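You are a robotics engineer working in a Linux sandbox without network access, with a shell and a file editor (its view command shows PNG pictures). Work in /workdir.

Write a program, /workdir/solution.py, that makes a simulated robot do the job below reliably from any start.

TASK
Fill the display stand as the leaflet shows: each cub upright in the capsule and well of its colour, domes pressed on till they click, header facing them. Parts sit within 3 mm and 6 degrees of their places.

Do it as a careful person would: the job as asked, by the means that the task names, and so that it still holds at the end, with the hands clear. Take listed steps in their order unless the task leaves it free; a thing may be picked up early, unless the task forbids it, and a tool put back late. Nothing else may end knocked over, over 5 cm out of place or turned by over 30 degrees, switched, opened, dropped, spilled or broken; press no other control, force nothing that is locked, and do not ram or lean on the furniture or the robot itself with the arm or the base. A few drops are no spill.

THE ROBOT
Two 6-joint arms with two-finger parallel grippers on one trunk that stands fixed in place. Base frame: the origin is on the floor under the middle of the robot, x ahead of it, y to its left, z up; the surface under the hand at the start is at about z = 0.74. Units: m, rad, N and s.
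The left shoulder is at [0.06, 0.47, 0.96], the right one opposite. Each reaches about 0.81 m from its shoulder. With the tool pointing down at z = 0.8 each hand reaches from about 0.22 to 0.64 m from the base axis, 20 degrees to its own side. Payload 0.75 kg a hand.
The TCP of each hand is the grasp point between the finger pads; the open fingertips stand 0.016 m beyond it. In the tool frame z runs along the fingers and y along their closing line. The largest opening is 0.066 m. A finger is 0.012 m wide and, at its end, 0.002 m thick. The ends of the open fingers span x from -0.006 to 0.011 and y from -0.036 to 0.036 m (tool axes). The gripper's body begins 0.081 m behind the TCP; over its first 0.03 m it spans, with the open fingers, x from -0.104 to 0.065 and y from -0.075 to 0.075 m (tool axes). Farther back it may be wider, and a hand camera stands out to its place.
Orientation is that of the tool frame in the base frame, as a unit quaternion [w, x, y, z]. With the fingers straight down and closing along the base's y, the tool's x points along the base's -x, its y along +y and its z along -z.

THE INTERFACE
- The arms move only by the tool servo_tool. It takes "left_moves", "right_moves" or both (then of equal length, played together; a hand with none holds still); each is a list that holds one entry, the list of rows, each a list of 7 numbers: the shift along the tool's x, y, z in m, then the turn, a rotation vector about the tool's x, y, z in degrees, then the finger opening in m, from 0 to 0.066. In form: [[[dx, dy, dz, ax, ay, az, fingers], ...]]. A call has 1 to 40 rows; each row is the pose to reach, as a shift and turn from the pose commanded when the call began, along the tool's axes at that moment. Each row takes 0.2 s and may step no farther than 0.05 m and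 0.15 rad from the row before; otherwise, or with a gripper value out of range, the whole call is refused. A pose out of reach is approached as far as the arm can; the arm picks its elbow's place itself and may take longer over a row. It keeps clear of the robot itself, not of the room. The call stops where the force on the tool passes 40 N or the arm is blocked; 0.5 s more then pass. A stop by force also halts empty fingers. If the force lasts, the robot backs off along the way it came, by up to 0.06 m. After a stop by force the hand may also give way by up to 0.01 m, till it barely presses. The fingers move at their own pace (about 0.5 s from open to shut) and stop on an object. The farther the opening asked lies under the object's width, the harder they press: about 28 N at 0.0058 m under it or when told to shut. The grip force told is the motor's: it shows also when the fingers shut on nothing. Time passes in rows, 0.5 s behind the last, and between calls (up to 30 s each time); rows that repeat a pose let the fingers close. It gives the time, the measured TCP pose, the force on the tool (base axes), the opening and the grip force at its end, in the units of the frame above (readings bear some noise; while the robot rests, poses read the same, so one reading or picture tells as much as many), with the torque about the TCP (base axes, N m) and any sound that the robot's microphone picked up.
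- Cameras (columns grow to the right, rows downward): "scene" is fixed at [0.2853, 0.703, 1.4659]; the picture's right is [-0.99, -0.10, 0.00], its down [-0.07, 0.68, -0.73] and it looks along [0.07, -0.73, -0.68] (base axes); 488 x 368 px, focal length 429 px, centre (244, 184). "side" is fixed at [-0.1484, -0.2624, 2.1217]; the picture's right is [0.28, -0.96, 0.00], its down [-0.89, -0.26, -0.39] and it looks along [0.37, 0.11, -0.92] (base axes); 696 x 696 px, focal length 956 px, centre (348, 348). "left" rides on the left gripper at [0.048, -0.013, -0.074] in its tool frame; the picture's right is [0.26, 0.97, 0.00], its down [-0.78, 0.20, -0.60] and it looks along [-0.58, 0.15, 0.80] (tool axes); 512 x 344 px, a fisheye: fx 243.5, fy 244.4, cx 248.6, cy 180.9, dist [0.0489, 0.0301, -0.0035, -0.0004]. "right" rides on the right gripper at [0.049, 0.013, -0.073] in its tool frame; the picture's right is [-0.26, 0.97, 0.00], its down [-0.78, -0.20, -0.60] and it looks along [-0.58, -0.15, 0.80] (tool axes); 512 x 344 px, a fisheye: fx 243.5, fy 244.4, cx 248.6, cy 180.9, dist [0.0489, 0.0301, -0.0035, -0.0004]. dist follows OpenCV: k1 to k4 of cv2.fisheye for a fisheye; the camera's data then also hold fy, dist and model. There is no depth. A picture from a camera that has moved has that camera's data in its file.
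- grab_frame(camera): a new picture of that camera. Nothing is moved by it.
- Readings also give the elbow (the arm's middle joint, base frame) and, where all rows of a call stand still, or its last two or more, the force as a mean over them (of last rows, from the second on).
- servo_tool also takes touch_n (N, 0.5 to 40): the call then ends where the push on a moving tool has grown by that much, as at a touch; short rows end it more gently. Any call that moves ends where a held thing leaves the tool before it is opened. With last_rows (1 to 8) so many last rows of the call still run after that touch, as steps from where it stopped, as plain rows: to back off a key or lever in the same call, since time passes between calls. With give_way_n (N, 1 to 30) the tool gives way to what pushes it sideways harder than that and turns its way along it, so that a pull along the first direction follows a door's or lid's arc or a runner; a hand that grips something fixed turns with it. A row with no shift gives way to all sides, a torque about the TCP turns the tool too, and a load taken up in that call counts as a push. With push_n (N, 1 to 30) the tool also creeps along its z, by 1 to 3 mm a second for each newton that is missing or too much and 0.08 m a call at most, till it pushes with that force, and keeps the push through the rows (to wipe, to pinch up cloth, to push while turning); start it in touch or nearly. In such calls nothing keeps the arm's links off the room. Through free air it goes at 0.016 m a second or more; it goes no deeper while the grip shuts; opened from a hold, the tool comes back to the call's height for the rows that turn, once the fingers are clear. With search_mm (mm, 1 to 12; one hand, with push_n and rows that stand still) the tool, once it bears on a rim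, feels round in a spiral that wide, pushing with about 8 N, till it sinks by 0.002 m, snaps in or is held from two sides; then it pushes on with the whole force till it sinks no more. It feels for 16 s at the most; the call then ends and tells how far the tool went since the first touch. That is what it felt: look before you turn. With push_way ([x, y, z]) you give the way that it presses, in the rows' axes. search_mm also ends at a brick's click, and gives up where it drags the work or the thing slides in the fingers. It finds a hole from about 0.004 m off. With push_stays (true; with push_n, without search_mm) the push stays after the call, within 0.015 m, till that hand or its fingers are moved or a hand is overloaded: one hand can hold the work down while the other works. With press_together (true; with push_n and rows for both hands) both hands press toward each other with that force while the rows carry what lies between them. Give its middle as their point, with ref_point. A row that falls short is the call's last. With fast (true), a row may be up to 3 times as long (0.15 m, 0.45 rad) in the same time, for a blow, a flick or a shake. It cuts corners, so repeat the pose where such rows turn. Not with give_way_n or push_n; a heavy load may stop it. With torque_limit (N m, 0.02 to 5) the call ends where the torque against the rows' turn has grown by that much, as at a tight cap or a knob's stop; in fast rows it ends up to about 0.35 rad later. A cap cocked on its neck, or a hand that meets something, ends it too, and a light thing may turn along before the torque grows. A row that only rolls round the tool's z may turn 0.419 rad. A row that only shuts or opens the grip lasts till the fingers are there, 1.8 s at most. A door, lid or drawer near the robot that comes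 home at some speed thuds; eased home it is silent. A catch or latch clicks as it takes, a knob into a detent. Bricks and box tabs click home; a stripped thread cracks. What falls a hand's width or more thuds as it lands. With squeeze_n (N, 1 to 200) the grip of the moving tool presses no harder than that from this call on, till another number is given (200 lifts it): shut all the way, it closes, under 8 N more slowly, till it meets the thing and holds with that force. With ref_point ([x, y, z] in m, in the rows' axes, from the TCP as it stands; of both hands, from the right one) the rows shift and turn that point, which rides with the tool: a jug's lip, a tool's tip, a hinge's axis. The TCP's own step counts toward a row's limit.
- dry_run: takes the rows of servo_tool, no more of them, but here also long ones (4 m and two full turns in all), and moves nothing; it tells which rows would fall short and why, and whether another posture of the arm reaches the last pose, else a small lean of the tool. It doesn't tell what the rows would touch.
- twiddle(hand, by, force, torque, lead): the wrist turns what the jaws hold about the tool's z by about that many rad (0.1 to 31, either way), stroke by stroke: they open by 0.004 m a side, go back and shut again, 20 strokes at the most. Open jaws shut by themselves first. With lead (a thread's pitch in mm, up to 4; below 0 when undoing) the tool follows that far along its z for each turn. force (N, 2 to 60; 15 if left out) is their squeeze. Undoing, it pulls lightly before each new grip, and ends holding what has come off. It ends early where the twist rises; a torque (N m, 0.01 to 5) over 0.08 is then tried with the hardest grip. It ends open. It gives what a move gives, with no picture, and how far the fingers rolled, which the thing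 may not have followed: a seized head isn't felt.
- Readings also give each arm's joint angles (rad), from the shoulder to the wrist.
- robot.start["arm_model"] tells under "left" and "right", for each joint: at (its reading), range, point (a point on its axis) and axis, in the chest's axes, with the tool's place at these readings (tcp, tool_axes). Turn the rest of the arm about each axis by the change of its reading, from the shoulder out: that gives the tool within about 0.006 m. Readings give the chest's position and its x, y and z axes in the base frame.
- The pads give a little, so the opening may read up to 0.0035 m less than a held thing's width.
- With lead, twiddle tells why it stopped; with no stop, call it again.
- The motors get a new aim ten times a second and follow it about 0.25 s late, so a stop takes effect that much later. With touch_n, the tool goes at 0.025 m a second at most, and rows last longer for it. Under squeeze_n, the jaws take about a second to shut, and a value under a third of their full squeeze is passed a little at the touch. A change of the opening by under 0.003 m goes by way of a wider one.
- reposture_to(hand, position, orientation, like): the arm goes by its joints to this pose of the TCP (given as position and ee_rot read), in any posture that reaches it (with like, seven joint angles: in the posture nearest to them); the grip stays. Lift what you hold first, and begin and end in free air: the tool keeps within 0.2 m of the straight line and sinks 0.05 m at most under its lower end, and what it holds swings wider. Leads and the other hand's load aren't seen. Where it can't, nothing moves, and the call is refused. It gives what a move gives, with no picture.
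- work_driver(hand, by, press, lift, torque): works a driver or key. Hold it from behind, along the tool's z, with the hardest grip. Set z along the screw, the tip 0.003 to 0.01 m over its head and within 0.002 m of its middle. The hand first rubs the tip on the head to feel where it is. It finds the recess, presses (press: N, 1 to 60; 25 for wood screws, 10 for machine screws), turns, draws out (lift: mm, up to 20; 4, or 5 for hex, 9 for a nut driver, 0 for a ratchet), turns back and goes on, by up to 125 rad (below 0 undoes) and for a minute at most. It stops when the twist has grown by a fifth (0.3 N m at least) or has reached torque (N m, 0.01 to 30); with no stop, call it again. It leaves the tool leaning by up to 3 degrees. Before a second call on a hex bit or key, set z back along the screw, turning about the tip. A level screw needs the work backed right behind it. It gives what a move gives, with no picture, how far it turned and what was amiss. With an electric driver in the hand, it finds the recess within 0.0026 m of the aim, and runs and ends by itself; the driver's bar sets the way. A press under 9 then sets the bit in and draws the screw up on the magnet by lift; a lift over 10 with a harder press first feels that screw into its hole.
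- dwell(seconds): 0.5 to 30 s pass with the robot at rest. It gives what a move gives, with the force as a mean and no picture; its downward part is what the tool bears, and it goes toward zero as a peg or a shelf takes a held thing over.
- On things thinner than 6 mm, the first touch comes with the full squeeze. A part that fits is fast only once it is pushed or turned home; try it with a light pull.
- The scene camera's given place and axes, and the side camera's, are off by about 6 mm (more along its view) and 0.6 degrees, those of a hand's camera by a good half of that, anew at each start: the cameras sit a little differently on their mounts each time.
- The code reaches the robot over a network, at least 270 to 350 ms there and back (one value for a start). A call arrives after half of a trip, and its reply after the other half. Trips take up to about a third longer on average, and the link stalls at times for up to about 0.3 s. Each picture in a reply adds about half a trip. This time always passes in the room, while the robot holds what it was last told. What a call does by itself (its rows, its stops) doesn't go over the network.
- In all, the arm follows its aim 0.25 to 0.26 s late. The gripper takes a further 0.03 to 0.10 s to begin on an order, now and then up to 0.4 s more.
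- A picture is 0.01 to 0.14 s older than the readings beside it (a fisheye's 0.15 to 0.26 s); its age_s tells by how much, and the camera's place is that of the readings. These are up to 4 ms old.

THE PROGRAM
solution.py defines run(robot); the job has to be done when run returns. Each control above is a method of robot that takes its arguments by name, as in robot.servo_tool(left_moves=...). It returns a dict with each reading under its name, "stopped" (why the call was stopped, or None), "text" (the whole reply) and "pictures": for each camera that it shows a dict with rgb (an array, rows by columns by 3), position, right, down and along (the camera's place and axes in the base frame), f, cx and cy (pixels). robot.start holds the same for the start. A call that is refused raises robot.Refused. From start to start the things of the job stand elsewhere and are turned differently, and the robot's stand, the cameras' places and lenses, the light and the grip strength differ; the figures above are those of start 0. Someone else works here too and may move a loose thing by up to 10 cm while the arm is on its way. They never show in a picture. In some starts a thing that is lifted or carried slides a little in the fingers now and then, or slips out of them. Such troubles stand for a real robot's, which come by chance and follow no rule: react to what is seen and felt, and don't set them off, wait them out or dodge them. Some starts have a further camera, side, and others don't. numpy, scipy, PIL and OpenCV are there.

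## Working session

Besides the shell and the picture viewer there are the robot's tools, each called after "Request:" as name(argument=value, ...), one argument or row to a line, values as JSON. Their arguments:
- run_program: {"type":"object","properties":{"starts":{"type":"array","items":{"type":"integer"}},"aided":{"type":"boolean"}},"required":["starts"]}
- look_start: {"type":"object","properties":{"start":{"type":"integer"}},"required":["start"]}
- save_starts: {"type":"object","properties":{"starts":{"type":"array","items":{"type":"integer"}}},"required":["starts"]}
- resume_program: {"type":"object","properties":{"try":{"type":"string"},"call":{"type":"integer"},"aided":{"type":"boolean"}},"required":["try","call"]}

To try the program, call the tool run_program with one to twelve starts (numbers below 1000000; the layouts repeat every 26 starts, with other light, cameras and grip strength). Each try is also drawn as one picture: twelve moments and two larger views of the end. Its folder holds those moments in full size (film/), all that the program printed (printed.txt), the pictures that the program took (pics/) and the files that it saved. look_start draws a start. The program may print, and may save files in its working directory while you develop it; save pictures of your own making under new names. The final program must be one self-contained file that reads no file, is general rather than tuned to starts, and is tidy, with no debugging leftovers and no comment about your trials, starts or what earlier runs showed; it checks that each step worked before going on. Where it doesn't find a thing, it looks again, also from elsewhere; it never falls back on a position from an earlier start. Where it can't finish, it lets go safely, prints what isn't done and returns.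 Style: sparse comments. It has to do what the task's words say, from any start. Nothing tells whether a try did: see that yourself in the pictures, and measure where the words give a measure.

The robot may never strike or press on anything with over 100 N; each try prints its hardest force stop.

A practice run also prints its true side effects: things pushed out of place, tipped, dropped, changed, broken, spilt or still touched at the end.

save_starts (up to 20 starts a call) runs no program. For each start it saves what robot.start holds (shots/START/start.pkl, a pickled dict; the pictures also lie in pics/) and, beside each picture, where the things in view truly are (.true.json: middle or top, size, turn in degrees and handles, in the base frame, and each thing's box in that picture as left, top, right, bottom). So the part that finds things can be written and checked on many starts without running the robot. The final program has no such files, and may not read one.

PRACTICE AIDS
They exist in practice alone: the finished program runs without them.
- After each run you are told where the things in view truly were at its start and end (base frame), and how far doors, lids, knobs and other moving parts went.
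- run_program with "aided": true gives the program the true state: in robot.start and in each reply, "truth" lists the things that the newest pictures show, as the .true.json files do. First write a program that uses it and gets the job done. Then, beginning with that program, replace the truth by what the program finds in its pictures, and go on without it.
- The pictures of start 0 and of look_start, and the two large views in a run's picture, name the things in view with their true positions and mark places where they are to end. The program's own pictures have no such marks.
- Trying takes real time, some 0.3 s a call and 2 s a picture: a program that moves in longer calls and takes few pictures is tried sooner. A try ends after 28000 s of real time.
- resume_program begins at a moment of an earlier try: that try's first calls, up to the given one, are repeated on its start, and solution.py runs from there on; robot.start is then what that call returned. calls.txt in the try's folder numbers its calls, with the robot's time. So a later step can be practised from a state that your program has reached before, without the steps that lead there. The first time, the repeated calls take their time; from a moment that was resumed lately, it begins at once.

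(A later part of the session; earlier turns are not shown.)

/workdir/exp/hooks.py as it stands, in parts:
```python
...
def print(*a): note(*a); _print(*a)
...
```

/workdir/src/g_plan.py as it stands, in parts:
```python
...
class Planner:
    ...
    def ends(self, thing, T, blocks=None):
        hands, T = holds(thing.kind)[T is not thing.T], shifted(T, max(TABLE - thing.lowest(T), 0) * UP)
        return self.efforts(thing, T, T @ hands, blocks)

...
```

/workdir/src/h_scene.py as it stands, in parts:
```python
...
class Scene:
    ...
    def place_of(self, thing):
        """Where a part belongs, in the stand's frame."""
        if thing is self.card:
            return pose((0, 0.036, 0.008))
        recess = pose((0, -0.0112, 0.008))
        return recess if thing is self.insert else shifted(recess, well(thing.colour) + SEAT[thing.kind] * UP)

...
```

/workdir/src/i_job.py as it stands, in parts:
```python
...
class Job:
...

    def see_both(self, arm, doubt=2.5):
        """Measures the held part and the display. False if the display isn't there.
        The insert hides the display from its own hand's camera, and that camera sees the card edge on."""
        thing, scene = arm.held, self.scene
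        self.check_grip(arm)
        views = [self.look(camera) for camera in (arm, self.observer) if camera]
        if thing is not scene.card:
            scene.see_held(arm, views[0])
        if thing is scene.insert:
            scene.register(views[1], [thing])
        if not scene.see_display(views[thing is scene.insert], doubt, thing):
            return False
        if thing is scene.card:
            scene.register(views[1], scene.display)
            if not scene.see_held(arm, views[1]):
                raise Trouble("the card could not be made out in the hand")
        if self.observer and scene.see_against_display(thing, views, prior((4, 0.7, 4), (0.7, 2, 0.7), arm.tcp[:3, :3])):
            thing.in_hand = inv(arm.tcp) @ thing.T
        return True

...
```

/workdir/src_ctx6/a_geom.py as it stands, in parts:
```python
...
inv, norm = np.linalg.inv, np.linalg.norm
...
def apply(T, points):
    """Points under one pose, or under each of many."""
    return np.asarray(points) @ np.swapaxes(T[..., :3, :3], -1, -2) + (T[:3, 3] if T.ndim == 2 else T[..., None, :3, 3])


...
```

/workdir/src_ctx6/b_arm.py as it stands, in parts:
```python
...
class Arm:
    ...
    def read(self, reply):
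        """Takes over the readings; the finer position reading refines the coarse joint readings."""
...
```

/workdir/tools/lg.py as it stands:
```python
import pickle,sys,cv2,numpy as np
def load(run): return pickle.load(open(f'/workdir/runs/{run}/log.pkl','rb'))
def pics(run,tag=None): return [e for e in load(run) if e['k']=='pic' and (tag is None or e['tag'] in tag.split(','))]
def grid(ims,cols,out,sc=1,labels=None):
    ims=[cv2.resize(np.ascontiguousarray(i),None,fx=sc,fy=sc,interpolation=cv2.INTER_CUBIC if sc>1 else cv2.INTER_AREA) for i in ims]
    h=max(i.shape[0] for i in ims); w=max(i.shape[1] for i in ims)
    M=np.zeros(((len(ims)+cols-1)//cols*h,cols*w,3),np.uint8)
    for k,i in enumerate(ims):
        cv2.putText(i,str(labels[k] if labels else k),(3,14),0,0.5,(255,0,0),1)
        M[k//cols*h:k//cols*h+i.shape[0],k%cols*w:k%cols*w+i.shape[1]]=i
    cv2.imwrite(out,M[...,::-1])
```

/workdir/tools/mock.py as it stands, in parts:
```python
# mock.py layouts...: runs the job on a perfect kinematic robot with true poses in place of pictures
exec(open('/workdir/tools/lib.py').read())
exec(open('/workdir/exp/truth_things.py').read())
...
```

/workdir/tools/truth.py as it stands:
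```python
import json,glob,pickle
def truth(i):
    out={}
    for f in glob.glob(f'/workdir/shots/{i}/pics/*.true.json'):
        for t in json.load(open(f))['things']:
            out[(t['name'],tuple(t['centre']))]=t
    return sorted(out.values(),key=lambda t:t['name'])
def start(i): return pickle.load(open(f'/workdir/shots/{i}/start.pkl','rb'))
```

Request:
run_program(
  starts=[0,4,5,9,16,19,20,22],
  aided=true,
)

```text
start 0: the program ran to its end; ended at 528 s after 245 calls; force stops 0; side effects: none; picture: runs/030_start0/film.png
truly, at the start (base frame, m): display stand middle [0.499, -0.067, 0.759], turned -19.0 degrees; well insert middle [0.317, -0.052, 0.747], turned -81.0 degrees; header card middle [0.597, 0.255, 0.801], turned -64.0 degrees; pink capsule cup middle [0.548, -0.2, 0.751], turned -144.0 degrees; pink cub middle [0.327, 0.148, 0.758], turned -54.0 degrees; blue capsule cup middle [0.381, -0.489, 0.751], turned -74.0 degrees; blue cub middle [0.501, 0.056, 0.758], turned 168.0 degrees; yellow capsule cup middle [0.599, -0.467, 0.751], turned 86.0 degrees; yellow cub middle [0.379, 0.318, 0.75], turned 78.0 degrees; capsule dome middle [0.263, -0.267, 0.755], turned 142.0 degrees; capsule dome middle [0.43, -0.331, 0.759], turned 171.0 degrees; capsule dome middle [0.516, -0.388, 0.759], turned -90.0 degrees; capsule tray middle [0.44, -0.35, 0.748], turned -90.0 degrees; cub tray middle [0.454, 0.213, 0.748], turned -103.0 degrees
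truly, at the end (base frame, m): display stand middle [0.499, -0.041, 0.759], turned -16.0 degrees; well insert middle [0.317, -0.052, 0.747], turned -81.0 degrees; header card middle [0.508, -0.007, 0.803], turned -16.0 degrees; pink capsule cup middle [0.548, -0.2, 0.751], turned -144.0 degrees; pink cub middle [0.327, 0.148, 0.758], turned -54.0 degrees; blue capsule cup middle [0.381, -0.489, 0.751], turned -74.0 degrees; blue cub middle [0.501, 0.056, 0.758], turned 168.0 degrees; yellow capsule cup middle [0.599, -0.467, 0.751], turned 86.0 degrees; yellow cub middle [0.379, 0.318, 0.75], turned 78.0 degrees; capsule dome middle [0.263, -0.267, 0.755], turned 142.0 degrees; capsule dome middle [0.43, -0.331, 0.759], turned 171.0 degrees; capsule dome middle [0.516, -0.388, 0.759], turned -90.0 degrees; capsule tray middle [0.44, -0.35, 0.748], turned -90.0 degrees; cub tray middle [0.454, 0.213, 0.748], turned -103.0 degrees
calls 245 cpu 118 t 527.4 MB 334

start 4: the program ran to its end; ended at 894 s after 490 calls; force stops 0; side effects: none; picture: runs/030_start4/film.png
truly, at the start (base frame, m): display stand middle [0.555, 0.171, 0.759], turned -123.0 degrees; well insert middle [0.348, 0.384, 0.747], turned -96.0 degrees; header card middle [0.586, 0.47, 0.801], turned -102.0 degrees; pink capsule cup middle [0.497, -0.294, 0.751], turned 84.0 degrees; pink cub middle [0.685, 0.486, 0.758], turned -60.0 degrees; blue capsule cup middle [0.443, 0.007, 0.751], turned 44.0 degrees; blue cub middle [0.323, 0.236, 0.758], turned 107.0 degrees; yellow capsule cup middle [0.298, -0.139, 0.751], turned -150.0 degrees; yellow cub middle [0.387, 0.532, 0.758], turned -162.0 degrees; capsule dome middle [0.361, 0.108, 0.755], turned -156.0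 degrees; capsule dome middle [0.585, -0.108, 0.759], turned 131.0 degrees; capsule dome middle [0.396, -0.275, 0.755], turned -72.0 degrees; cub tray middle [0.47, 0.4, 0.748], turned -90.0 degrees; card holder middle [0.585, 0.47, 0.752], turned -102.0 degrees; capsule tray middle [0.49, -0.15, 0.748], turned -90.0 degrees; leaflet middle [0.812, 0.114, 0.873], turned -83.0 degrees
truly, at the end (base frame, m): display stand middle [0.557, 0.173, 0.759], turned -122.0 degrees; well insert middle [0.348, 0.384, 0.747], turned -96.0 degrees; header card middle [0.587, 0.154, 0.803], turned -122.0 degrees; pink capsule cup middle [0.497, -0.294, 0.751], turned 84.0 degrees; pink cub middle [0.685, 0.486, 0.758], turned -60.0 degrees; blue capsule cup middle [0.443, 0.007, 0.751], turned 44.0 degrees; blue cub middle [0.323, 0.236, 0.758], turned 107.0 degrees; yellow capsule cup middle [0.298, -0.139, 0.751], turned -150.0 degrees; yellow cub middle [0.387, 0.532, 0.758], turned -162.0 degrees; capsule dome middle [0.361, 0.108, 0.755], turned -156.0 degrees; capsule dome middle [0.585, -0.108, 0.759], turned 131.0 degrees; capsule dome middle [0.396, -0.275, 0.755], turned -72.0 degrees; cub tray middle [0.47, 0.4, 0.748], turned -90.0 degrees; card holder middle [0.584, 0.47, 0.752], turned -103.0 degrees
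the card would not go into its seat
calls 490 cpu 182 t 893.5 MB 406

start 5: the program ran to its end; ended at 493 s after 228 calls; force stops 0; side effects: none; picture: runs/030_start5/film.png
truly, at the start (base frame, m): display stand middle [0.489, 0.004, 0.759], turned 50.0 degrees; well insert middle [0.333, 0.003, 0.747], turned -94.0 degrees; header card middle [0.561, 0.296, 0.801], turned -61.0 degrees; pink capsule cup middle [0.525, -0.163, 0.751], turned -1.0 degrees; pink cub middle [0.264, -0.012, 0.758], turned 92.0 degrees; blue capsule cup middle [0.621, -0.426, 0.751], turned -168.0 degrees; blue cub middle [0.439, 0.299, 0.762], turned -173.0 degrees; yellow capsule cup middle [0.365, -0.367, 0.755], turned -47.0 degrees; yellow cub middle [0.379, 0.258, 0.762], turned -105.0 degrees; capsule dome middle [0.277, -0.204, 0.755], turned -105.0 degrees; capsule dome middle [0.377, -0.162, 0.755], turned 142.0 degrees; capsule dome middle [0.363, -0.267, 0.759], turned -106.0 degrees; cub tray middle [0.408, 0.251, 0.748], turned -86.0 degrees; card holder middle [0.559, 0.296, 0.752], turned -61.0 degrees; capsule tray middle [0.44, -0.3, 0.748], turned -90.0 degrees; leaflet middle [0.773, -0.058, 0.873], turned -101.0 degrees
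truly, at the end (base frame, m): display stand middle [0.484, 0.002, 0.759], turned 50.0 degrees; well insert middle [0.333, 0.003, 0.747], turned -94.0 degrees; header card middle [0.457, 0.024, 0.803], turned 50.0 degrees; pink capsule cup middle [0.525, -0.163, 0.751], turned -1.0 degrees; pink cub middle [0.264, -0.012, 0.758], turned 92.0 degrees; blue capsule cup middle [0.621, -0.426, 0.751], turned -168.0 degrees; blue cub middle [0.439, 0.299, 0.762], turned -173.0 degrees; yellow capsule cup middle [0.365, -0.367, 0.755], turned -47.0 degrees; yellow cub middle [0.379, 0.258, 0.762], turned -105.0 degrees; capsule dome middle [0.277, -0.204, 0.755], turned -105.0 degrees; capsule dome middle [0.377, -0.162, 0.755], turned 142.0 degrees; capsule dome middle [0.363, -0.267, 0.759], turned -106.0 degrees; road wheel middle [0.405, 0.649, 0.751], turned -90.0 degrees; collar middle [0.404, 0.708, 0.75], turned -90.0 degrees; drive gear middle [0.472, 0.645, 0.757], turned 30.0 degrees; capsule tray middle [0.44, -0.3, 0.748], turned -90.0 degrees
calls 228 cpu 118 t 492.9 MB 330

start 9: the program ran to its end; ended at 902 s after 446 calls; force stops 0; side effects: none; picture: runs/030_start9/film.png
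truly, at the start (base frame, m): display stand middle [0.515, -0.025, 0.759], turned -88.0 degrees; well insert middle [0.356, 0.018, 0.747], turned -91.0 degrees; header card middle [0.643, 0.186, 0.801], turned -120.0 degrees; pink capsule cup middle [0.354, -0.178, 0.751], turned -18.0 degrees; pink cub middle [0.63, 0.001, 0.758], turned -162.0 degrees; blue capsule cup middle [0.49, -0.3, 0.755], turned 12.0 degrees; blue cub middle [0.416, 0.363, 0.758], turned -161.0 degrees; yellow capsule cup middle [0.352, -0.485, 0.751], turned -12.0 degrees; yellow cub middle [0.482, 0.356, 0.758], turned 149.0 degrees; capsule dome middle [0.299, -0.294, 0.755], turned 62.0 degrees; capsule dome middle [0.492, -0.486, 0.755], turned 149.0 degrees; capsule dome middle [0.693, -0.35, 0.755], turned 77.0 degrees; capsule tray middle [0.49, -0.35, 0.748], turned -90.0 degrees; cub tray middle [0.47, 0.2, 0.748], turned -90.0 degrees; card holder middle [0.642, 0.187, 0.752], turned -120.0 degrees
truly, at the end (base frame, m): display stand middle [0.517, -0.028, 0.759], turned -87.0 degrees; well insert middle [0.356, 0.018, 0.747], turned -91.0 degrees; header card middle [0.553, -0.026, 0.803], turned -87.0 degrees; pink capsule cup middle [0.354, -0.178, 0.751], turned -18.0 degrees; pink cub middle [0.63, 0.001, 0.758], turned -162.0 degrees; blue capsule cup middle [0.49, -0.3, 0.755], turned 12.0 degrees; blue cub middle [0.416, 0.363, 0.758], turned -161.0 degrees; yellow capsule cup middle [0.352, -0.485, 0.751], turned -12.0 degrees; yellow cub middle [0.482, 0.356, 0.758], turned 149.0 degrees; capsule dome middle [0.299, -0.294, 0.755], turned 62.0 degrees; capsule dome middle [0.492, -0.486, 0.755], turned 149.0 degrees; capsule dome middle [0.693, -0.35, 0.755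], turned 77.0 degrees; road wheel middle [0.455, 0.599, 0.751], turned -90.0 degrees; collar middle [0.454, 0.658, 0.75], turned -90.0 degrees; drive gear middle [0.522, 0.595, 0.757], turned 30.0 degrees; capsule tray middle [0.49, -0.35, 0.748], turned -90.0 degrees
the card does not sit right
calls 446 cpu 188 t 901.6 MB 398

start 16: the program ran to its end; ended at 565 s after 251 calls; force stops 0; side effects: none; picture: runs/030_start16/film.png
truly, at the start (base frame, m): display stand middle [0.415, -0.003, 0.759], turned -170.0 degrees; well insert middle [0.24, -0.025, 0.747], turned 95.0 degrees; header card middle [0.504, 0.206, 0.801], turned -74.0 degrees; pink capsule cup middle [0.441, -0.163, 0.751], turned 33.0 degrees; pink cub middle [0.343, 0.196, 0.762], turned -157.0 degrees; blue capsule cup middle [0.318, -0.485, 0.751], turned -128.0 degrees; blue cub middle [0.594, 0.171, 0.758], turned 172.0 degrees; yellow capsule cup middle [0.322, -0.189, 0.751], turned 99.0 degrees; yellow cub middle [0.41, 0.091, 0.758], turned 77.0 degrees; capsule dome middle [0.221, -0.307, 0.755], turned 113.0 degrees; capsule dome middle [0.304, -0.401, 0.759], turned -70.0 degrees; capsule dome middle [0.414, -0.482, 0.755], turned -166.0 degrees; capsule tray middle [0.39, -0.35, 0.748], turned -90.0 degrees; cub tray middle [0.361, 0.195, 0.748], turned -88.0 degrees; card holder middle [0.502, 0.205, 0.752], turned -74.0 degrees; leaflet middle [0.701, -0.163, 0.873], turned -92.0 degrees
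truly, at the end (base frame, m): display stand middle [0.415, 0.002, 0.759], turned -169.0 degrees; well insert middle [0.24, -0.025, 0.747], turned 95.0 degrees; header card middle [0.422, -0.034, 0.803], turned -169.0 degrees; pink capsule cup middle [0.441, -0.163, 0.751], turned 33.0 degrees; pink cub middle [0.343, 0.196, 0.762], turned -157.0 degrees; blue capsule cup middle [0.318, -0.485, 0.751], turned -128.0 degrees; blue cub middle [0.594, 0.171, 0.758], turned 172.0 degrees; yellow capsule cup middle [0.322, -0.189, 0.751], turned 99.0 degrees; yellow cub middle [0.41, 0.091, 0.758], turned 77.0 degrees; capsule dome middle [0.221, -0.307, 0.755], turned 113.0 degrees; capsule dome middle [0.304, -0.401, 0.759], turned -70.0 degrees; capsule dome middle [0.414, -0.482, 0.755], turned -166.0 degrees; road wheel middle [0.355, 0.599, 0.751], turned -90.0 degrees; drive gear middle [0.422, 0.595, 0.757], turned 30.0 degrees; capsule tray middle [0.39, -0.35, 0.748], turned -90.0 degrees; gear tray middle [0.39, 0.655, 0.748], turned -90.0 degrees
calls 251 cpu 134 t 564.4 MB 343

start 19: the program ran to its end; ended at 1704 s after 891 calls; force stops 0; side effects: none; picture: runs/030_start19/film.png
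truly, at the start (base frame, m): display stand middle [0.445, 0.037, 0.759], turned -94.0 degrees; well insert middle [0.305, 0.053, 0.747], turned 103.0 degrees; header card middle [0.541, 0.305, 0.801], turned -105.0 degrees; pink capsule cup middle [0.512, -0.192, 0.755], turned 93.0 degrees; pink cub middle [0.6, 0.022, 0.758], turned 28.0 degrees; blue capsule cup middle [0.259, -0.105, 0.751], turned -88.0 degrees; blue cub middle [0.618, 0.201, 0.758], turned -178.0 degrees; yellow capsule cup middle [0.412, -0.233, 0.755], turned 66.0 degrees; yellow cub middle [0.313, 0.189, 0.758], turned 24.0 degrees; capsule dome middle [0.592, -0.095, 0.755], turned -62.0 degrees; capsule dome middle [0.597, -0.359, 0.755], turned -112.0 degrees; capsule dome middle [0.496, -0.385, 0.755], turned -106.0 degrees; cub tray middle [0.42, 0.3, 0.748], turned -90.0 degrees; capsule tray middle [0.44, -0.25, 0.748], turned -90.0 degrees; card holder middle [0.539, 0.305, 0.752], turned -105.0 degrees
truly, at the end (base frame, m): display stand middle [0.443, 0.038, 0.759], turned -93.0 degrees; well insert middle [0.305, 0.053, 0.747], turned 103.0 degrees; header card middle [0.564, 0.409, 0.799], turned -106.0 degrees; pink capsule cup middle [0.512, -0.192, 0.755], turned 93.0 degrees; pink cub middle [0.6, 0.022, 0.758], turned 28.0 degrees; blue capsule cup middle [0.259, -0.105, 0.751], turned -88.0 degrees; blue cub middle [0.618, 0.201, 0.758], turned -178.0 degrees; yellow capsule cup middle [0.412, -0.233, 0.755], turned 66.0 degrees; yellow cub middle [0.313, 0.189, 0.758], turned 24.0 degrees; capsule dome middle [0.592, -0.095, 0.755], turned -62.0 degrees; capsule dome middle [0.597, -0.359, 0.755], turned -112.0 degrees; capsule dome middle [0.496, -0.385,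 0.755], turned -106.0 degrees; road wheel middle [0.405, 0.699, 0.751], turned -90.0 degrees; cub tray middle [0.42, 0.3, 0.748], turned -90.0 degrees; drive gear middle [0.472, 0.695, 0.757], turned 30.0 degrees; capsule tray middle [0.44, -0.25, 0.748], turned -90.0 degrees
the card would not go into its seat
the card would not go into its seat
the card would not go into its seat
the card could not be made out in the hand
the card could not be made out in the hand
the card could not be made out in the hand
the card could not be made out in the hand
the card could not be made out in the hand
the card could not be made out in the hand
the card could not be made out in the hand
the card could not be made out in the hand
the card could not be made out in the hand
the card could not be put in place
calls 891 cpu 348 t 1704.3 MB 531

start 20: the program ran to its end; ended at 1625 s after 918 calls; force stops 0; side effects: none; picture: runs/030_start20/film.png
truly, at the start (base frame, m): display stand middle [0.47, -0.019, 0.759], turned -85.0 degrees; well insert middle [0.312, 0.037, 0.747], turned 95.0 degrees; header card middle [0.646, 0.246, 0.801], turned -112.0 degrees; pink capsule cup middle [0.44, -0.262, 0.755], turned -90.0 degrees; pink cub middle [0.582, 0.037, 0.758], turned 63.0 degrees; blue capsule cup middle [0.375, -0.436, 0.751], turned -56.0 degrees; blue cub middle [0.532, 0.157, 0.758], turned 3.0 degrees; yellow capsule cup middle [0.44, -0.174, 0.751], turned -175.0 degrees; yellow cub middle [0.304, 0.299, 0.758], turned -56.0 degrees; capsule dome middle [0.364, -0.338, 0.759], turned -90.0 degrees; capsule dome middle [0.307, -0.148, 0.755], turned 139.0 degrees; capsule dome middle [0.486, -0.36, 0.759], turned -96.0 degrees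; capsule tray middle [0.44, -0.3, 0.748], turned -90.0 degrees; cub tray middle [0.42, 0.25, 0.748], turned -90.0 degrees; leaflet middle [0.76, -0.128, 0.873], turned -83.0 degrees; card holder middle [0.645, 0.246, 0.752], turned -112.0 degrees
truly, at the end (base frame, m): display stand middle [0.477, -0.02, 0.759], turned -85.0 degrees; well insert middle [0.312, 0.037, 0.747], turned 95.0 degrees; header card middle [0.513, -0.016, 0.803], turned -85.0 degrees; pink capsule cup middle [0.44, -0.262, 0.755], turned -90.0 degrees; pink cub middle [0.582, 0.037, 0.758], turned 63.0 degrees; blue capsule cup middle [0.375, -0.436, 0.751], turned -56.0 degrees; blue cub middle [0.532, 0.157, 0.758], turned 3.0 degrees; yellow capsule cup middle [0.44, -0.174, 0.751], turned -175.0 degrees; yellow cub middle [0.304, 0.299, 0.758], turned -56.0 degrees; capsule dome middle [0.364, -0.338, 0.759], turned -90.0 degrees; capsule dome middle [0.307, -0.148, 0.755], turned 139.0 degrees; capsule dome middle [0.486, -0.36, 0.759], turned -96.0 degrees; road wheel middle [0.405, 0.649, 0.751], turned -90.0 degrees; collar middle [0.404, 0.708, 0.75], turned -90.0 degrees; drive gear middle [0.472, 0.645, 0.757], turned 30.0 degrees; capsule tray middle [0.44, -0.3, 0.748], turned -90.0 degrees
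the card would not go into its seat
the card could not be made out in the hand
the card does not sit right
the card would not go into its seat
the card does not sit right
the card would not go into its seat
the card does not sit right
the card would not go into its seat
the card does not sit right
the card does not sit right
the card could not be put in place
calls 918 cpu 326 t 1625.2 MB 543

start 22: the program ran to its end; ended at 878 s after 351 calls; force stops 0; side effects: none; picture: runs/030_start22/film.png
truly, at the start (base frame, m): display stand middle [0.558, -0.004, 0.759], turned 45.0 degrees; well insert middle [0.37, -0.015, 0.747], turned -93.0 degrees; header card middle [0.615, 0.273, 0.801], turned -100.0 degrees; pink capsule cup middle [0.329, -0.178, 0.751], turned 106.0 degrees; pink cub middle [0.352, 0.204, 0.758], turned -173.0 degrees; blue capsule cup middle [0.615, -0.161, 0.751], turned 72.0 degrees; blue cub middle [0.514, 0.177, 0.762], turned 3.0 degrees; yellow capsule cup middle [0.439, -0.329, 0.755], turned 94.0 degrees; yellow cub middle [0.764, 0.267, 0.758], turned -110.0 degrees; capsule dome middle [0.458, -0.175, 0.755], turned 109.0 degrees; capsule dome middle [0.529, -0.288, 0.759], turned 145.0 degrees; capsule dome middle [0.608, -0.337, 0.759], turned -15.0 degrees; capsule tray middle [0.511, -0.336, 0.748], turned -94.0 degrees; cub tray middle [0.494, 0.24, 0.748], turned -85.0 degrees
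truly, at the end (base frame, m): display stand middle [0.546, 0.002, 0.759], turned 38.0 degrees; well insert middle [0.37, -0.015, 0.747], turned -93.0 degrees; header card middle [0.525, 0.029, 0.803], turned 38.0 degrees; pink capsule cup middle [0.329, -0.178, 0.751], turned 106.0 degrees; pink cub middle [0.352, 0.204, 0.758], turned -173.0 degrees; blue capsule cup middle [0.615, -0.161, 0.751], turned 72.0 degrees; blue cub middle [0.514, 0.177, 0.762], turned 3.0 degrees; yellow capsule cup middle [0.439, -0.329, 0.755], turned 94.0 degrees; yellow cub middle [0.764, 0.267, 0.758], turned -110.0 degrees; capsule dome middle [0.458, -0.175, 0.755], turned 109.0 degrees; capsule dome middle [0.529, -0.288, 0.759], turned 145.0 degrees; capsule dome middle [0.608, -0.337, 0.759], turned -15.0 degrees; road wheel middle [0.455, 0.649, 0.751], turned -90.0 degrees; drive gear middle [0.522, 0.645, 0.757], turned 30.0 degrees; capsule tray middle [0.511, -0.336, 0.748], turned -94.0 degrees; gear tray middle [0.49, 0.705, 0.748], turned -90.0 degrees
the card is not in the right hand
the card was not found
the card could not be put in place
calls 351 cpu 250 t 876.9 MB 468
```

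```bash
cd /workdir && export OMP_NUM_THREADS=1 && cat > tools/slidn.py <<'E'
# slidn.py RUNS: each lowering of the card: measured ends, then what the easing gave, with the truth
exec(open('/workdir/tools/lib.py').read())
S=Scene()
for run in sys.argv[1:]:
    L=load(run); print(run); J={}; last=''; T={}; n=0; out=[]
    for e in L:
        n=e.get('n',n)
        if e['k']=='call': last=e['who']
        if e['k']=='pic': T.update({t['name']:t for t in e['truth'] or []}); tag=e['tag']
        if e['k']=='fit' and e['who']=='joint':
            J[e['i']]=e
            if e['i']==11 and ('descend' in last or 'lower' in last) and tag=='see_both' and J.get('done')!=n-1:
                J['done']=n; E=inv(J[0]['T']@S.place_of(S.card))@e['T']; ends=apply(E,[(-.1,0,0),(.1,0,0)])*1000
                out.append('%d x%.0f y%.0f,%.0f z%.0f,%.0f'%(n,ends[:,0].mean(),*ends[:,1],*ends[:,2])+'F'*(not e['share']))
        if e['k']=='note':
            t=T['header card']; out.append('%s <z%.0f t%d>\n'%(e['text'].replace('the card ',''),t['centre'][2]*1000-803,t['tilt']))
    print('  '+' '.join(out).replace('\n ','\n  ').rstrip())
E
python tools/slidn.py 030_start{0,4,5,9,16,22} | cut -c1-260
```

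```text
030_start0
  76 x0 y0,-0 z21,22 slid [ 2.6  0.2  3.8 -0.2] <z0 t0>
  placed card [ 0.2  0.   1.2 -0. ] <z0 t0>
  137 x7 y-1,1 z31,31 170 x0 y-0,-1 z21,24 slid [ 5.9  0.   8.6 -0.1] <z0 t0>
  placed card [ 0.1  0.   0.9 -0.2] <z0 t0>
  229 x0 y0,-0 z19,23 slid [ 0.5  0.   1.1 -0.1] <z0 t0>
  placed card [ 2.7  0.2  4.  -0.1] <z0 t0>
030_start4
  97 x-2 y2,4 z30,31 127 x-3 y0,-0 z30,26 143 x0 y1,-0 z20,18 slid [ 3.9  0.   1.9 -1.6] <z0 t0>
  placed card [0.9 0.  2.2 0. ] <z0 t0>
  212 x3 y10,5 z33,30 241 x0 y-0,1 z26,25 slid [ 4.   0.   1.8 -1.2] <z0 t1>
  placed card [ 0.6  0.   0.4 -0.9] <z0 t1>
  320 x-4 y3,3 z31,32 366 x-4 y6,4 z35,31 385 x-6 y2,3 z38,32 419 x-5 y3,3 z38,31 would not go into its seat <z34 t2>
  463 x-3 y0,-0 z31,29 475 x0 y0,-0 z24,16 slid [ 3.   0.   1.5 -1.4] <z0 t0>
  placed card [ 0.7  0.   1.9 -0.3] <z0 t0>
030_start5
  101 x-1 y-0,-2 z18,17 slid [1.2 0.2 1.  0. ] <z0 t1>
  placed card [1.7 0.  1.2 0.3] <z0 t1>
  161 x-1 y-2,-1 z18,17 slid [ 0.9  0.   0.6 -0.2] <z0 t0>
  placed card [0.8 0.  0.6 0.1] <z0 t0>
  213 x-1 y-0,-1 z20,19 slid [ 1.   0.   0.3 -0.1] <z0 t0>
  placed card [0.9 0.  0.5 0. ] <z0 t0>
030_start9
  98 x0 y-1,-6 z27,25 114 x2 y-1,-6 z21,23 146 x-0 y1,9 z28,30 176 x-1 y-1,0 z21,20 slid [ 1.1  0.   0.9 -0. ] <z0 t0>
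  placed card [ 1.4  0.2  0.9 -0.2] <z0 t0>
  240 x1 y-0,-0 z21,19 slid [1.4 0.  1.4 0.3] <z0 t1>
  placed card [ 2.4  0.5  0.2 -0.3] <z0 t0>
  300 x2 y9,5 z31,37 332 x6 y1,-1 z19,31 361 x-1 y3,3 z31,32 393 x1 y1,-1 z19,21 slid [ 1.   0.   0.5 -0.2] <z0 t0>
  placed card [8.6 4.5 0.2 0.1] <z0 t0>
  does not sit right <z0 t0>
  431 x0 y-0,-1 z17,16 slid [1.6 0.  1.4 0. ] <z0 t1>
  placed card [ 2.1  0.4  0.6 -1.3] <z0 t0>
030_start16
  96 x-0 y-2,-0 z28,22 slid [2.3 0.  1.9 0.1] <z0 t0>
  placed card [1.8 0.  1.5 0.2] <z0 t0>
  139 x0 y-2,-2 z29,27 slid [ 5.4 15.   6.  -0.3] <z13 t6>
  165 x-0 y-1,-1 z22,21 slid [ 1.2  0.3  0.2 -0.1] <z0 t0>
  placed card [2.3 0.3 1.3 0.2] <z0 t0>
  215 x-21 y-0,-2 z32,15 235 x1 y1,-3 z19,20 slid [1.5 0.2 0.5 0.1] <z0 t0>
  placed card [1.2 0.6 0.4 0.2] <z0 t2>
030_start22
  83 x4 y2,1 z21,27 116 x2 y0,1 z19,23 slid [ 5.3 12.7  6.5  0.1] <z14 t7>
  143 x-1 y-0,-1 z21,20 slid [3.1 0.  0.4 0.1] <z0 t0>
  placed card [2.  0.7 1.2 0.6] <z0 t0>
  200 x-1 y-1,-0 z19,20 slid [ 1.1  0.1  0.1 -0. ] <z0 t0>
  placed card [1.  0.  0.5 0.2] <z0 t0>
  is not in the right hand <z-1 t16>
  was not found <z0 t2>
  could not be put in place <z0 t2>
```

```bash
cd /workdir && export OMP_NUM_THREADS=1 && python tools/slidn.py 030_start{19,20} | cut -c1-300; python tools/cards.py 030_start4 270 420 | cut -c1-130
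```

```text
030_start19
  79 x2 y6,7 z31,31 105 x7 y-2,2 z16,33 117 x-1 y-5,-4 z20,20 137 x7 y-1,3 z13,33 would not go into its seat <z22 t6>
  168 x7 y-2,3 z20,33 180 x-0 y-2,0 z18,16 slid [3.4 0.8 0.9 0.1] <z0 t0>
  placed card [ 1.9  0.   0.4 -0.4] <z0 t0>
  229 x9 y2,6 z20,33 248 x5 y0,6 z19,33 274 x12 y2,7 z16,35 296 x2 y6,7 z31,30 would not go into its seat <z30 t1>
  323 x6 y-0,5 z28,37 337 x4 y-1,2 z22,33 366 x-1 y-3,-3 z22,25 397 x6 y7,10 z40,33 would not go into its seat <z34 t2>
  429 x7 y2,6 z9,34 474 x-11 y-9,-8 z33,33 507 x-2 y-19,-28 z10,17 could not be made out in the hand <z14 t0>
  573 x-1 y6,8 z30,27 600 x-0 y1,2 z20,16 slid [0.9 0.  1.8 0.7] <z0 t0>
  placed card [ 1.2  0.   0.8 -0.5] <z0 t0>
  670 x6 y-2,3 z32,20 716 x7 y-0,3 z29,27 759 x10 y7,8 z32,30 could not be made out in the hand <z42 t2>
  could not be made out in the hand <z55 t1>
  827 x8 y5,4 z31,44 could not be made out in the hand <z42 t1>
  could not be made out in the hand <z71 t1>
  could not be made out in the hand <z53 t5>
  could not be made out in the hand <z76 t5>
  could not be made out in the hand <z55 t8>
  could not be made out in the hand <z80 t7>
  could not be put in place <z80 t7>
030_start20
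  100 x-3 y0,1 z31,32 114 x-2 y1,1 z28,21 slid [ 9.4 17.4  7.2 -1.8] <z14 t7>
  151 x0 y7,3 z30,32 171 x-1 y6,4 z28,32 would not go into its seat <z29 t1>
  193 x-1 y1,-2 z28,26 slid [ 5.6 14.   7.7 -2.2] <z13 t8>
  could not be made out in the hand <z30 t9>
  246 x1 y-0,-1 z20,22 slid [ 2.9  0.8  1.  -1.3] <z0 t0>
  placed card [ 0.2  0.   0.2 -0. ] <z0 t0>
  310 x-0 y0,0 z18,21 slid [ 0.2  0.   0.7 -0.1] <z0 t0>
  placed card [3.7 1.6 2.6 0.2] <z0 t0>
  does not sit right <z0 t0>
  369 x3 y-1,2 z25,28 399 x-1 y2,-1 z31,26 422 x6 y1,5 z27,31 444 x3 y5,7 z32,30 would not go into its seat <z30 t1>
  485 x0 y-0,1 z24,26 slid [1.1 0.  0.6 0.4] <z0 t0>
  placed card [3.1 0.7 1.4 1.4] <z0 t0>
  does not sit right <z0 t0>
  528 x2 y0,-6 z23,25 558 x0 y7,3 z29,32 575 x1 y1,-4 z21,23 599 x-1 y8,4 z31,31 would not go into its seat <z31 t0>
  626 x0 y-0,-0 z20,19 slid [ 3.4  0.1  3.2 -0.3] <z0 t2>
  placed card [3.  0.  3.1 0.1] <z0 t2>
  does not sit right <z0 t2>
  684 x4 y-0,3 z26,29 705 x1 y0,-4 z18,30 721 x3 y6,7 z30,31 740 x4 y4,7 z33,32 would not go into its seat <z31 t0>
  780 x3 y0,3 z27,28 810 x2 y-0,-1 z21,28 slid [ 4.6 12.6  5.9  0.2] <z12 t5>
  834 x1 y-2,-1 z25,28 slid [ 5.7 15.4  6.6  0.8] <z14 t7>
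  856 x1 y-0,-0 z24,24 slid [3.7 1.8 2.2 0.6] <z0 t0>
  placed card [ 6.8  3.   0.8 -0. ] <z0 t0>
  does not sit right <z0 t0>
  895 x-4 y7,4 z30,32 907 x1 y1,-3 z22,24 slid [ 3.6  0.8  1.4 -1.7] <z0 t1>
  placed card [ 2.2  0.5  1.  -1.5] <z0 t0>
  does not sit right <z0 t0>
  could not be put in place <z0 t0>
271 follow  x  4.6 y  0.5  0.1 z 84.1 84.6 mid y  0.5 z 84.4 lean  0.2 | true x  4.7 y -0.1 z 84.0 t0 y0 
274 put_in  x  0.2 y  1.8  2.1 z 52.9 55.7 mid y  1.6 z 54.3 lean -0.3 | true x  0.0 y  1.7 z 54.0 t1 y0 
278 ?       x -0.3 y -2.4 -2.9 z 41.6 42.1 mid y -3.6 z 41.8 lean -1.0 | true x -0.4 y -3.2 z 41.0 t1 y0 
282 ?       x  0.1 y -4.5 -4.0 z 36.3 37.3 mid y -5.8 z 36.8 lean -1.6 | true x -0.2 y -5.5 z 36.0 t1 y0 
286 ?       x -0.4 y -5.5 -5.5 z 40.5 44.6 mid y -6.3 z 42.6 lean -0.9 | true x -1.9 y -6.5 z 42.0 t1 y0 
290 ?       x -0.7 y -5.3 -5.3 z 38.1 43.3 mid y -6.1 z 40.7 lean -0.9 | true x -2.4 y -5.7 z 40.0 t1 y0 
294 ?       x -0.5 y -5.3 -5.4 z 38.3 43.6 mid y -6.1 z 40.9 lean -0.8 | true x -2.4 y -5.7 z 40.0 t1 y0 
299 ?       x  1.7 y  4.3  3.2 z 35.9 31.3 mid y  3.6 z 33.6 lean -0.2 | true x  2.5 y  3.3 z 33.0 t1 y0 
304 ?       x  0.5 y  0.3  2.2 z 34.0 36.9 mid y  1.1 z 35.5 lean -0.1 | true x -0.8 y  1.2 z 35.0 t1 y1 
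308 ?       x  0.6 y  0.6  2.3 z 33.7 36.4 mid y  1.4 z 35.1 lean -0.1 | true x  0.0 y  1.7 z 34.0 t1 y1 
312 ?       x  0.3 y  1.1  2.6 z 33.6 35.9 mid y  1.9 z 34.7 lean  0.0 | true x -0.5 y  2.6 z 34.0 t1 y1 
316 ?       x  0.9 y  0.8  2.5 z 33.0 37.3 mid y  1.7 z 35.1 lean  0.1 | true x  0.0 y  1.7 z 34.0 t1 y1 
320 descend x -4.2 y  3.4  2.9 z 31.3 32.1 mid y  3.4 z 31.7 lean  0.3 | true x -4.7 y  3.5 z 31.0 t1 y0 
325 ?       x  0.3 y -2.0 -2.8 z 41.4 43.0 mid y -2.0 z 42.2 lean  0.5 | true x -0.1 y -1.9 z 41.0 t1 y0 
329 ?       x  0.1 y  2.1  2.9 z 43.5 42.4 mid y  2.7 z 43.0 lean  0.2 | true x  0.3 y  3.1 z 42.0 t1 y1 
333 ?       x -0.5 y -2.8 -2.8 z 42.3 42.8 mid y -2.7 z 42.6 lean  0.1 | true x -1.0 y -2.4 z 42.0 t1 y0 
337 ?       x  1.7 y  2.7  3.0 z 42.1 43.0 mid y  3.1 z 42.5 lean  0.3 | true x  1.2 y  3.6 z 42.0 t1 y1 
341 ?       x -1.2 y  4.1  4.7 z 47.4 45.0 mid y  4.7 z 46.2 lean  0.3 | true x -0.7 y  4.8 z 46.0 t1 y1 
345 ?       x  1.1 y  3.0  4.2 z 37.0 32.7 mid y  3.4 z 34.8 lean -0.2 | true x  1.2 y  3.6 z 34.0 t1 y1 
350 ?       x  0.1 y -1.4 -2.1 z 36.1 37.2 mid y -1.7 z 36.7 lean  0.1 | true x -0.6 y -1.0 z 36.0 t1 y0 
354 ?       x  0.2 y -1.5 -2.2 z 35.6 36.9 mid y -1.8 z 36.3 lean  0.1 | true x -0.6 y -1.0 z 36.0 t1 y0 
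358 ?       x  0.2 y  1.7  2.0 z 36.5 37.3 mid y  2.2 z 36.9 lean  0.3 | true x -0.5 y  2.6 z 36.0 t1 y0 
362 ?       x  1.9 y  2.0  2.4 z 32.6 34.3 mid y  2.7 z 33.5 lean  0.4 | true x  0.9 y  2.3 z 33.0 t1 y0 
366 descend x -3.5 y  6.4  4.0 z 35.4 31.4 mid y  4.8 z 33.4 lean -0.5 | true x -3.0 y  4.6 z 33.0 t1 y0 
371 ?       x -0.7 y  4.2  2.9 z 47.2 42.2 mid y  3.5 z 44.7 lean -0.1 | true x -0.2 y  4.0 z 44.0 t2 y0 
376 ?       x  0.7 y  0.5  2.8 z 41.3 42.9 mid y  1.5 z 42.1 lean -0.2 | true x  0.0 y  1.7 z 41.0 t1 y1 
381 ?       x  0.3 y  0.2  1.5 z 36.8 36.5 mid y  1.2 z 36.7 lean  0.4 | true x  0.0 y  1.7 z 36.0 t1 y1 
385 descend x -6.1 y  1.8  2.9 z 37.7 31.6 mid y  2.2 z 34.6 lean -0.1 | true x -4.1 y  2.7 z 34.0 t2 y1 
391 ?       x -0.8 y  2.0  2.7 z 46.9 42.7 mid y  2.1 z 44.8 lean -0.2 | true x -0.5 y  2.6 z 44.0 t1 y0 
395 ?       x  0.4 y -0.4  1.9 z 40.9 43.0 mid y  0.7 z 41.9 lean -0.0 | true x -0.3 y  0.4 z 41.0 t1 y1 
400 ?       x  0.6 y  0.8  2.4 z 36.4 37.1 mid y  1.6 z 36.8 lean -0.0 | true x  0.0 y  1.7 z 36.0 t0 y1 
404 ?       x  1.2 y  0.6  1.5 z 35.3 35.0 mid y  1.1 z 35.2 lean  0.0 | true x  1.4 y  1.4 z 34.0 t1 y1 
408 ?       x  0.1 y  0.9  1.9 z 37.5 36.6 mid y  1.4 z 37.1 lean -0.0 | true x  0.0 y  1.7 z 36.0 t1 y1 
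412 ?       x  0.7 y  0.6  1.6 z 36.6 34.9 mid y  1.0 z 35.8 lean -0.1 | true x  0.5 y  0.9 z 35.0 t1 y1 
415 ?       x  0.6 y  0.4  1.9 z 37.0 34.9 mid y  1.0 z 35.9 lean -0.2 | true x  0.5 y  0.9 z 35.0 t1 y1 
419 descend x -4.7 y  3.3  3.3 z 38.3 31.2 mid y  2.7 z 34.7 lean -0.6 | true x -2.8 y  2.4 z 34.0 t2 y0 
```

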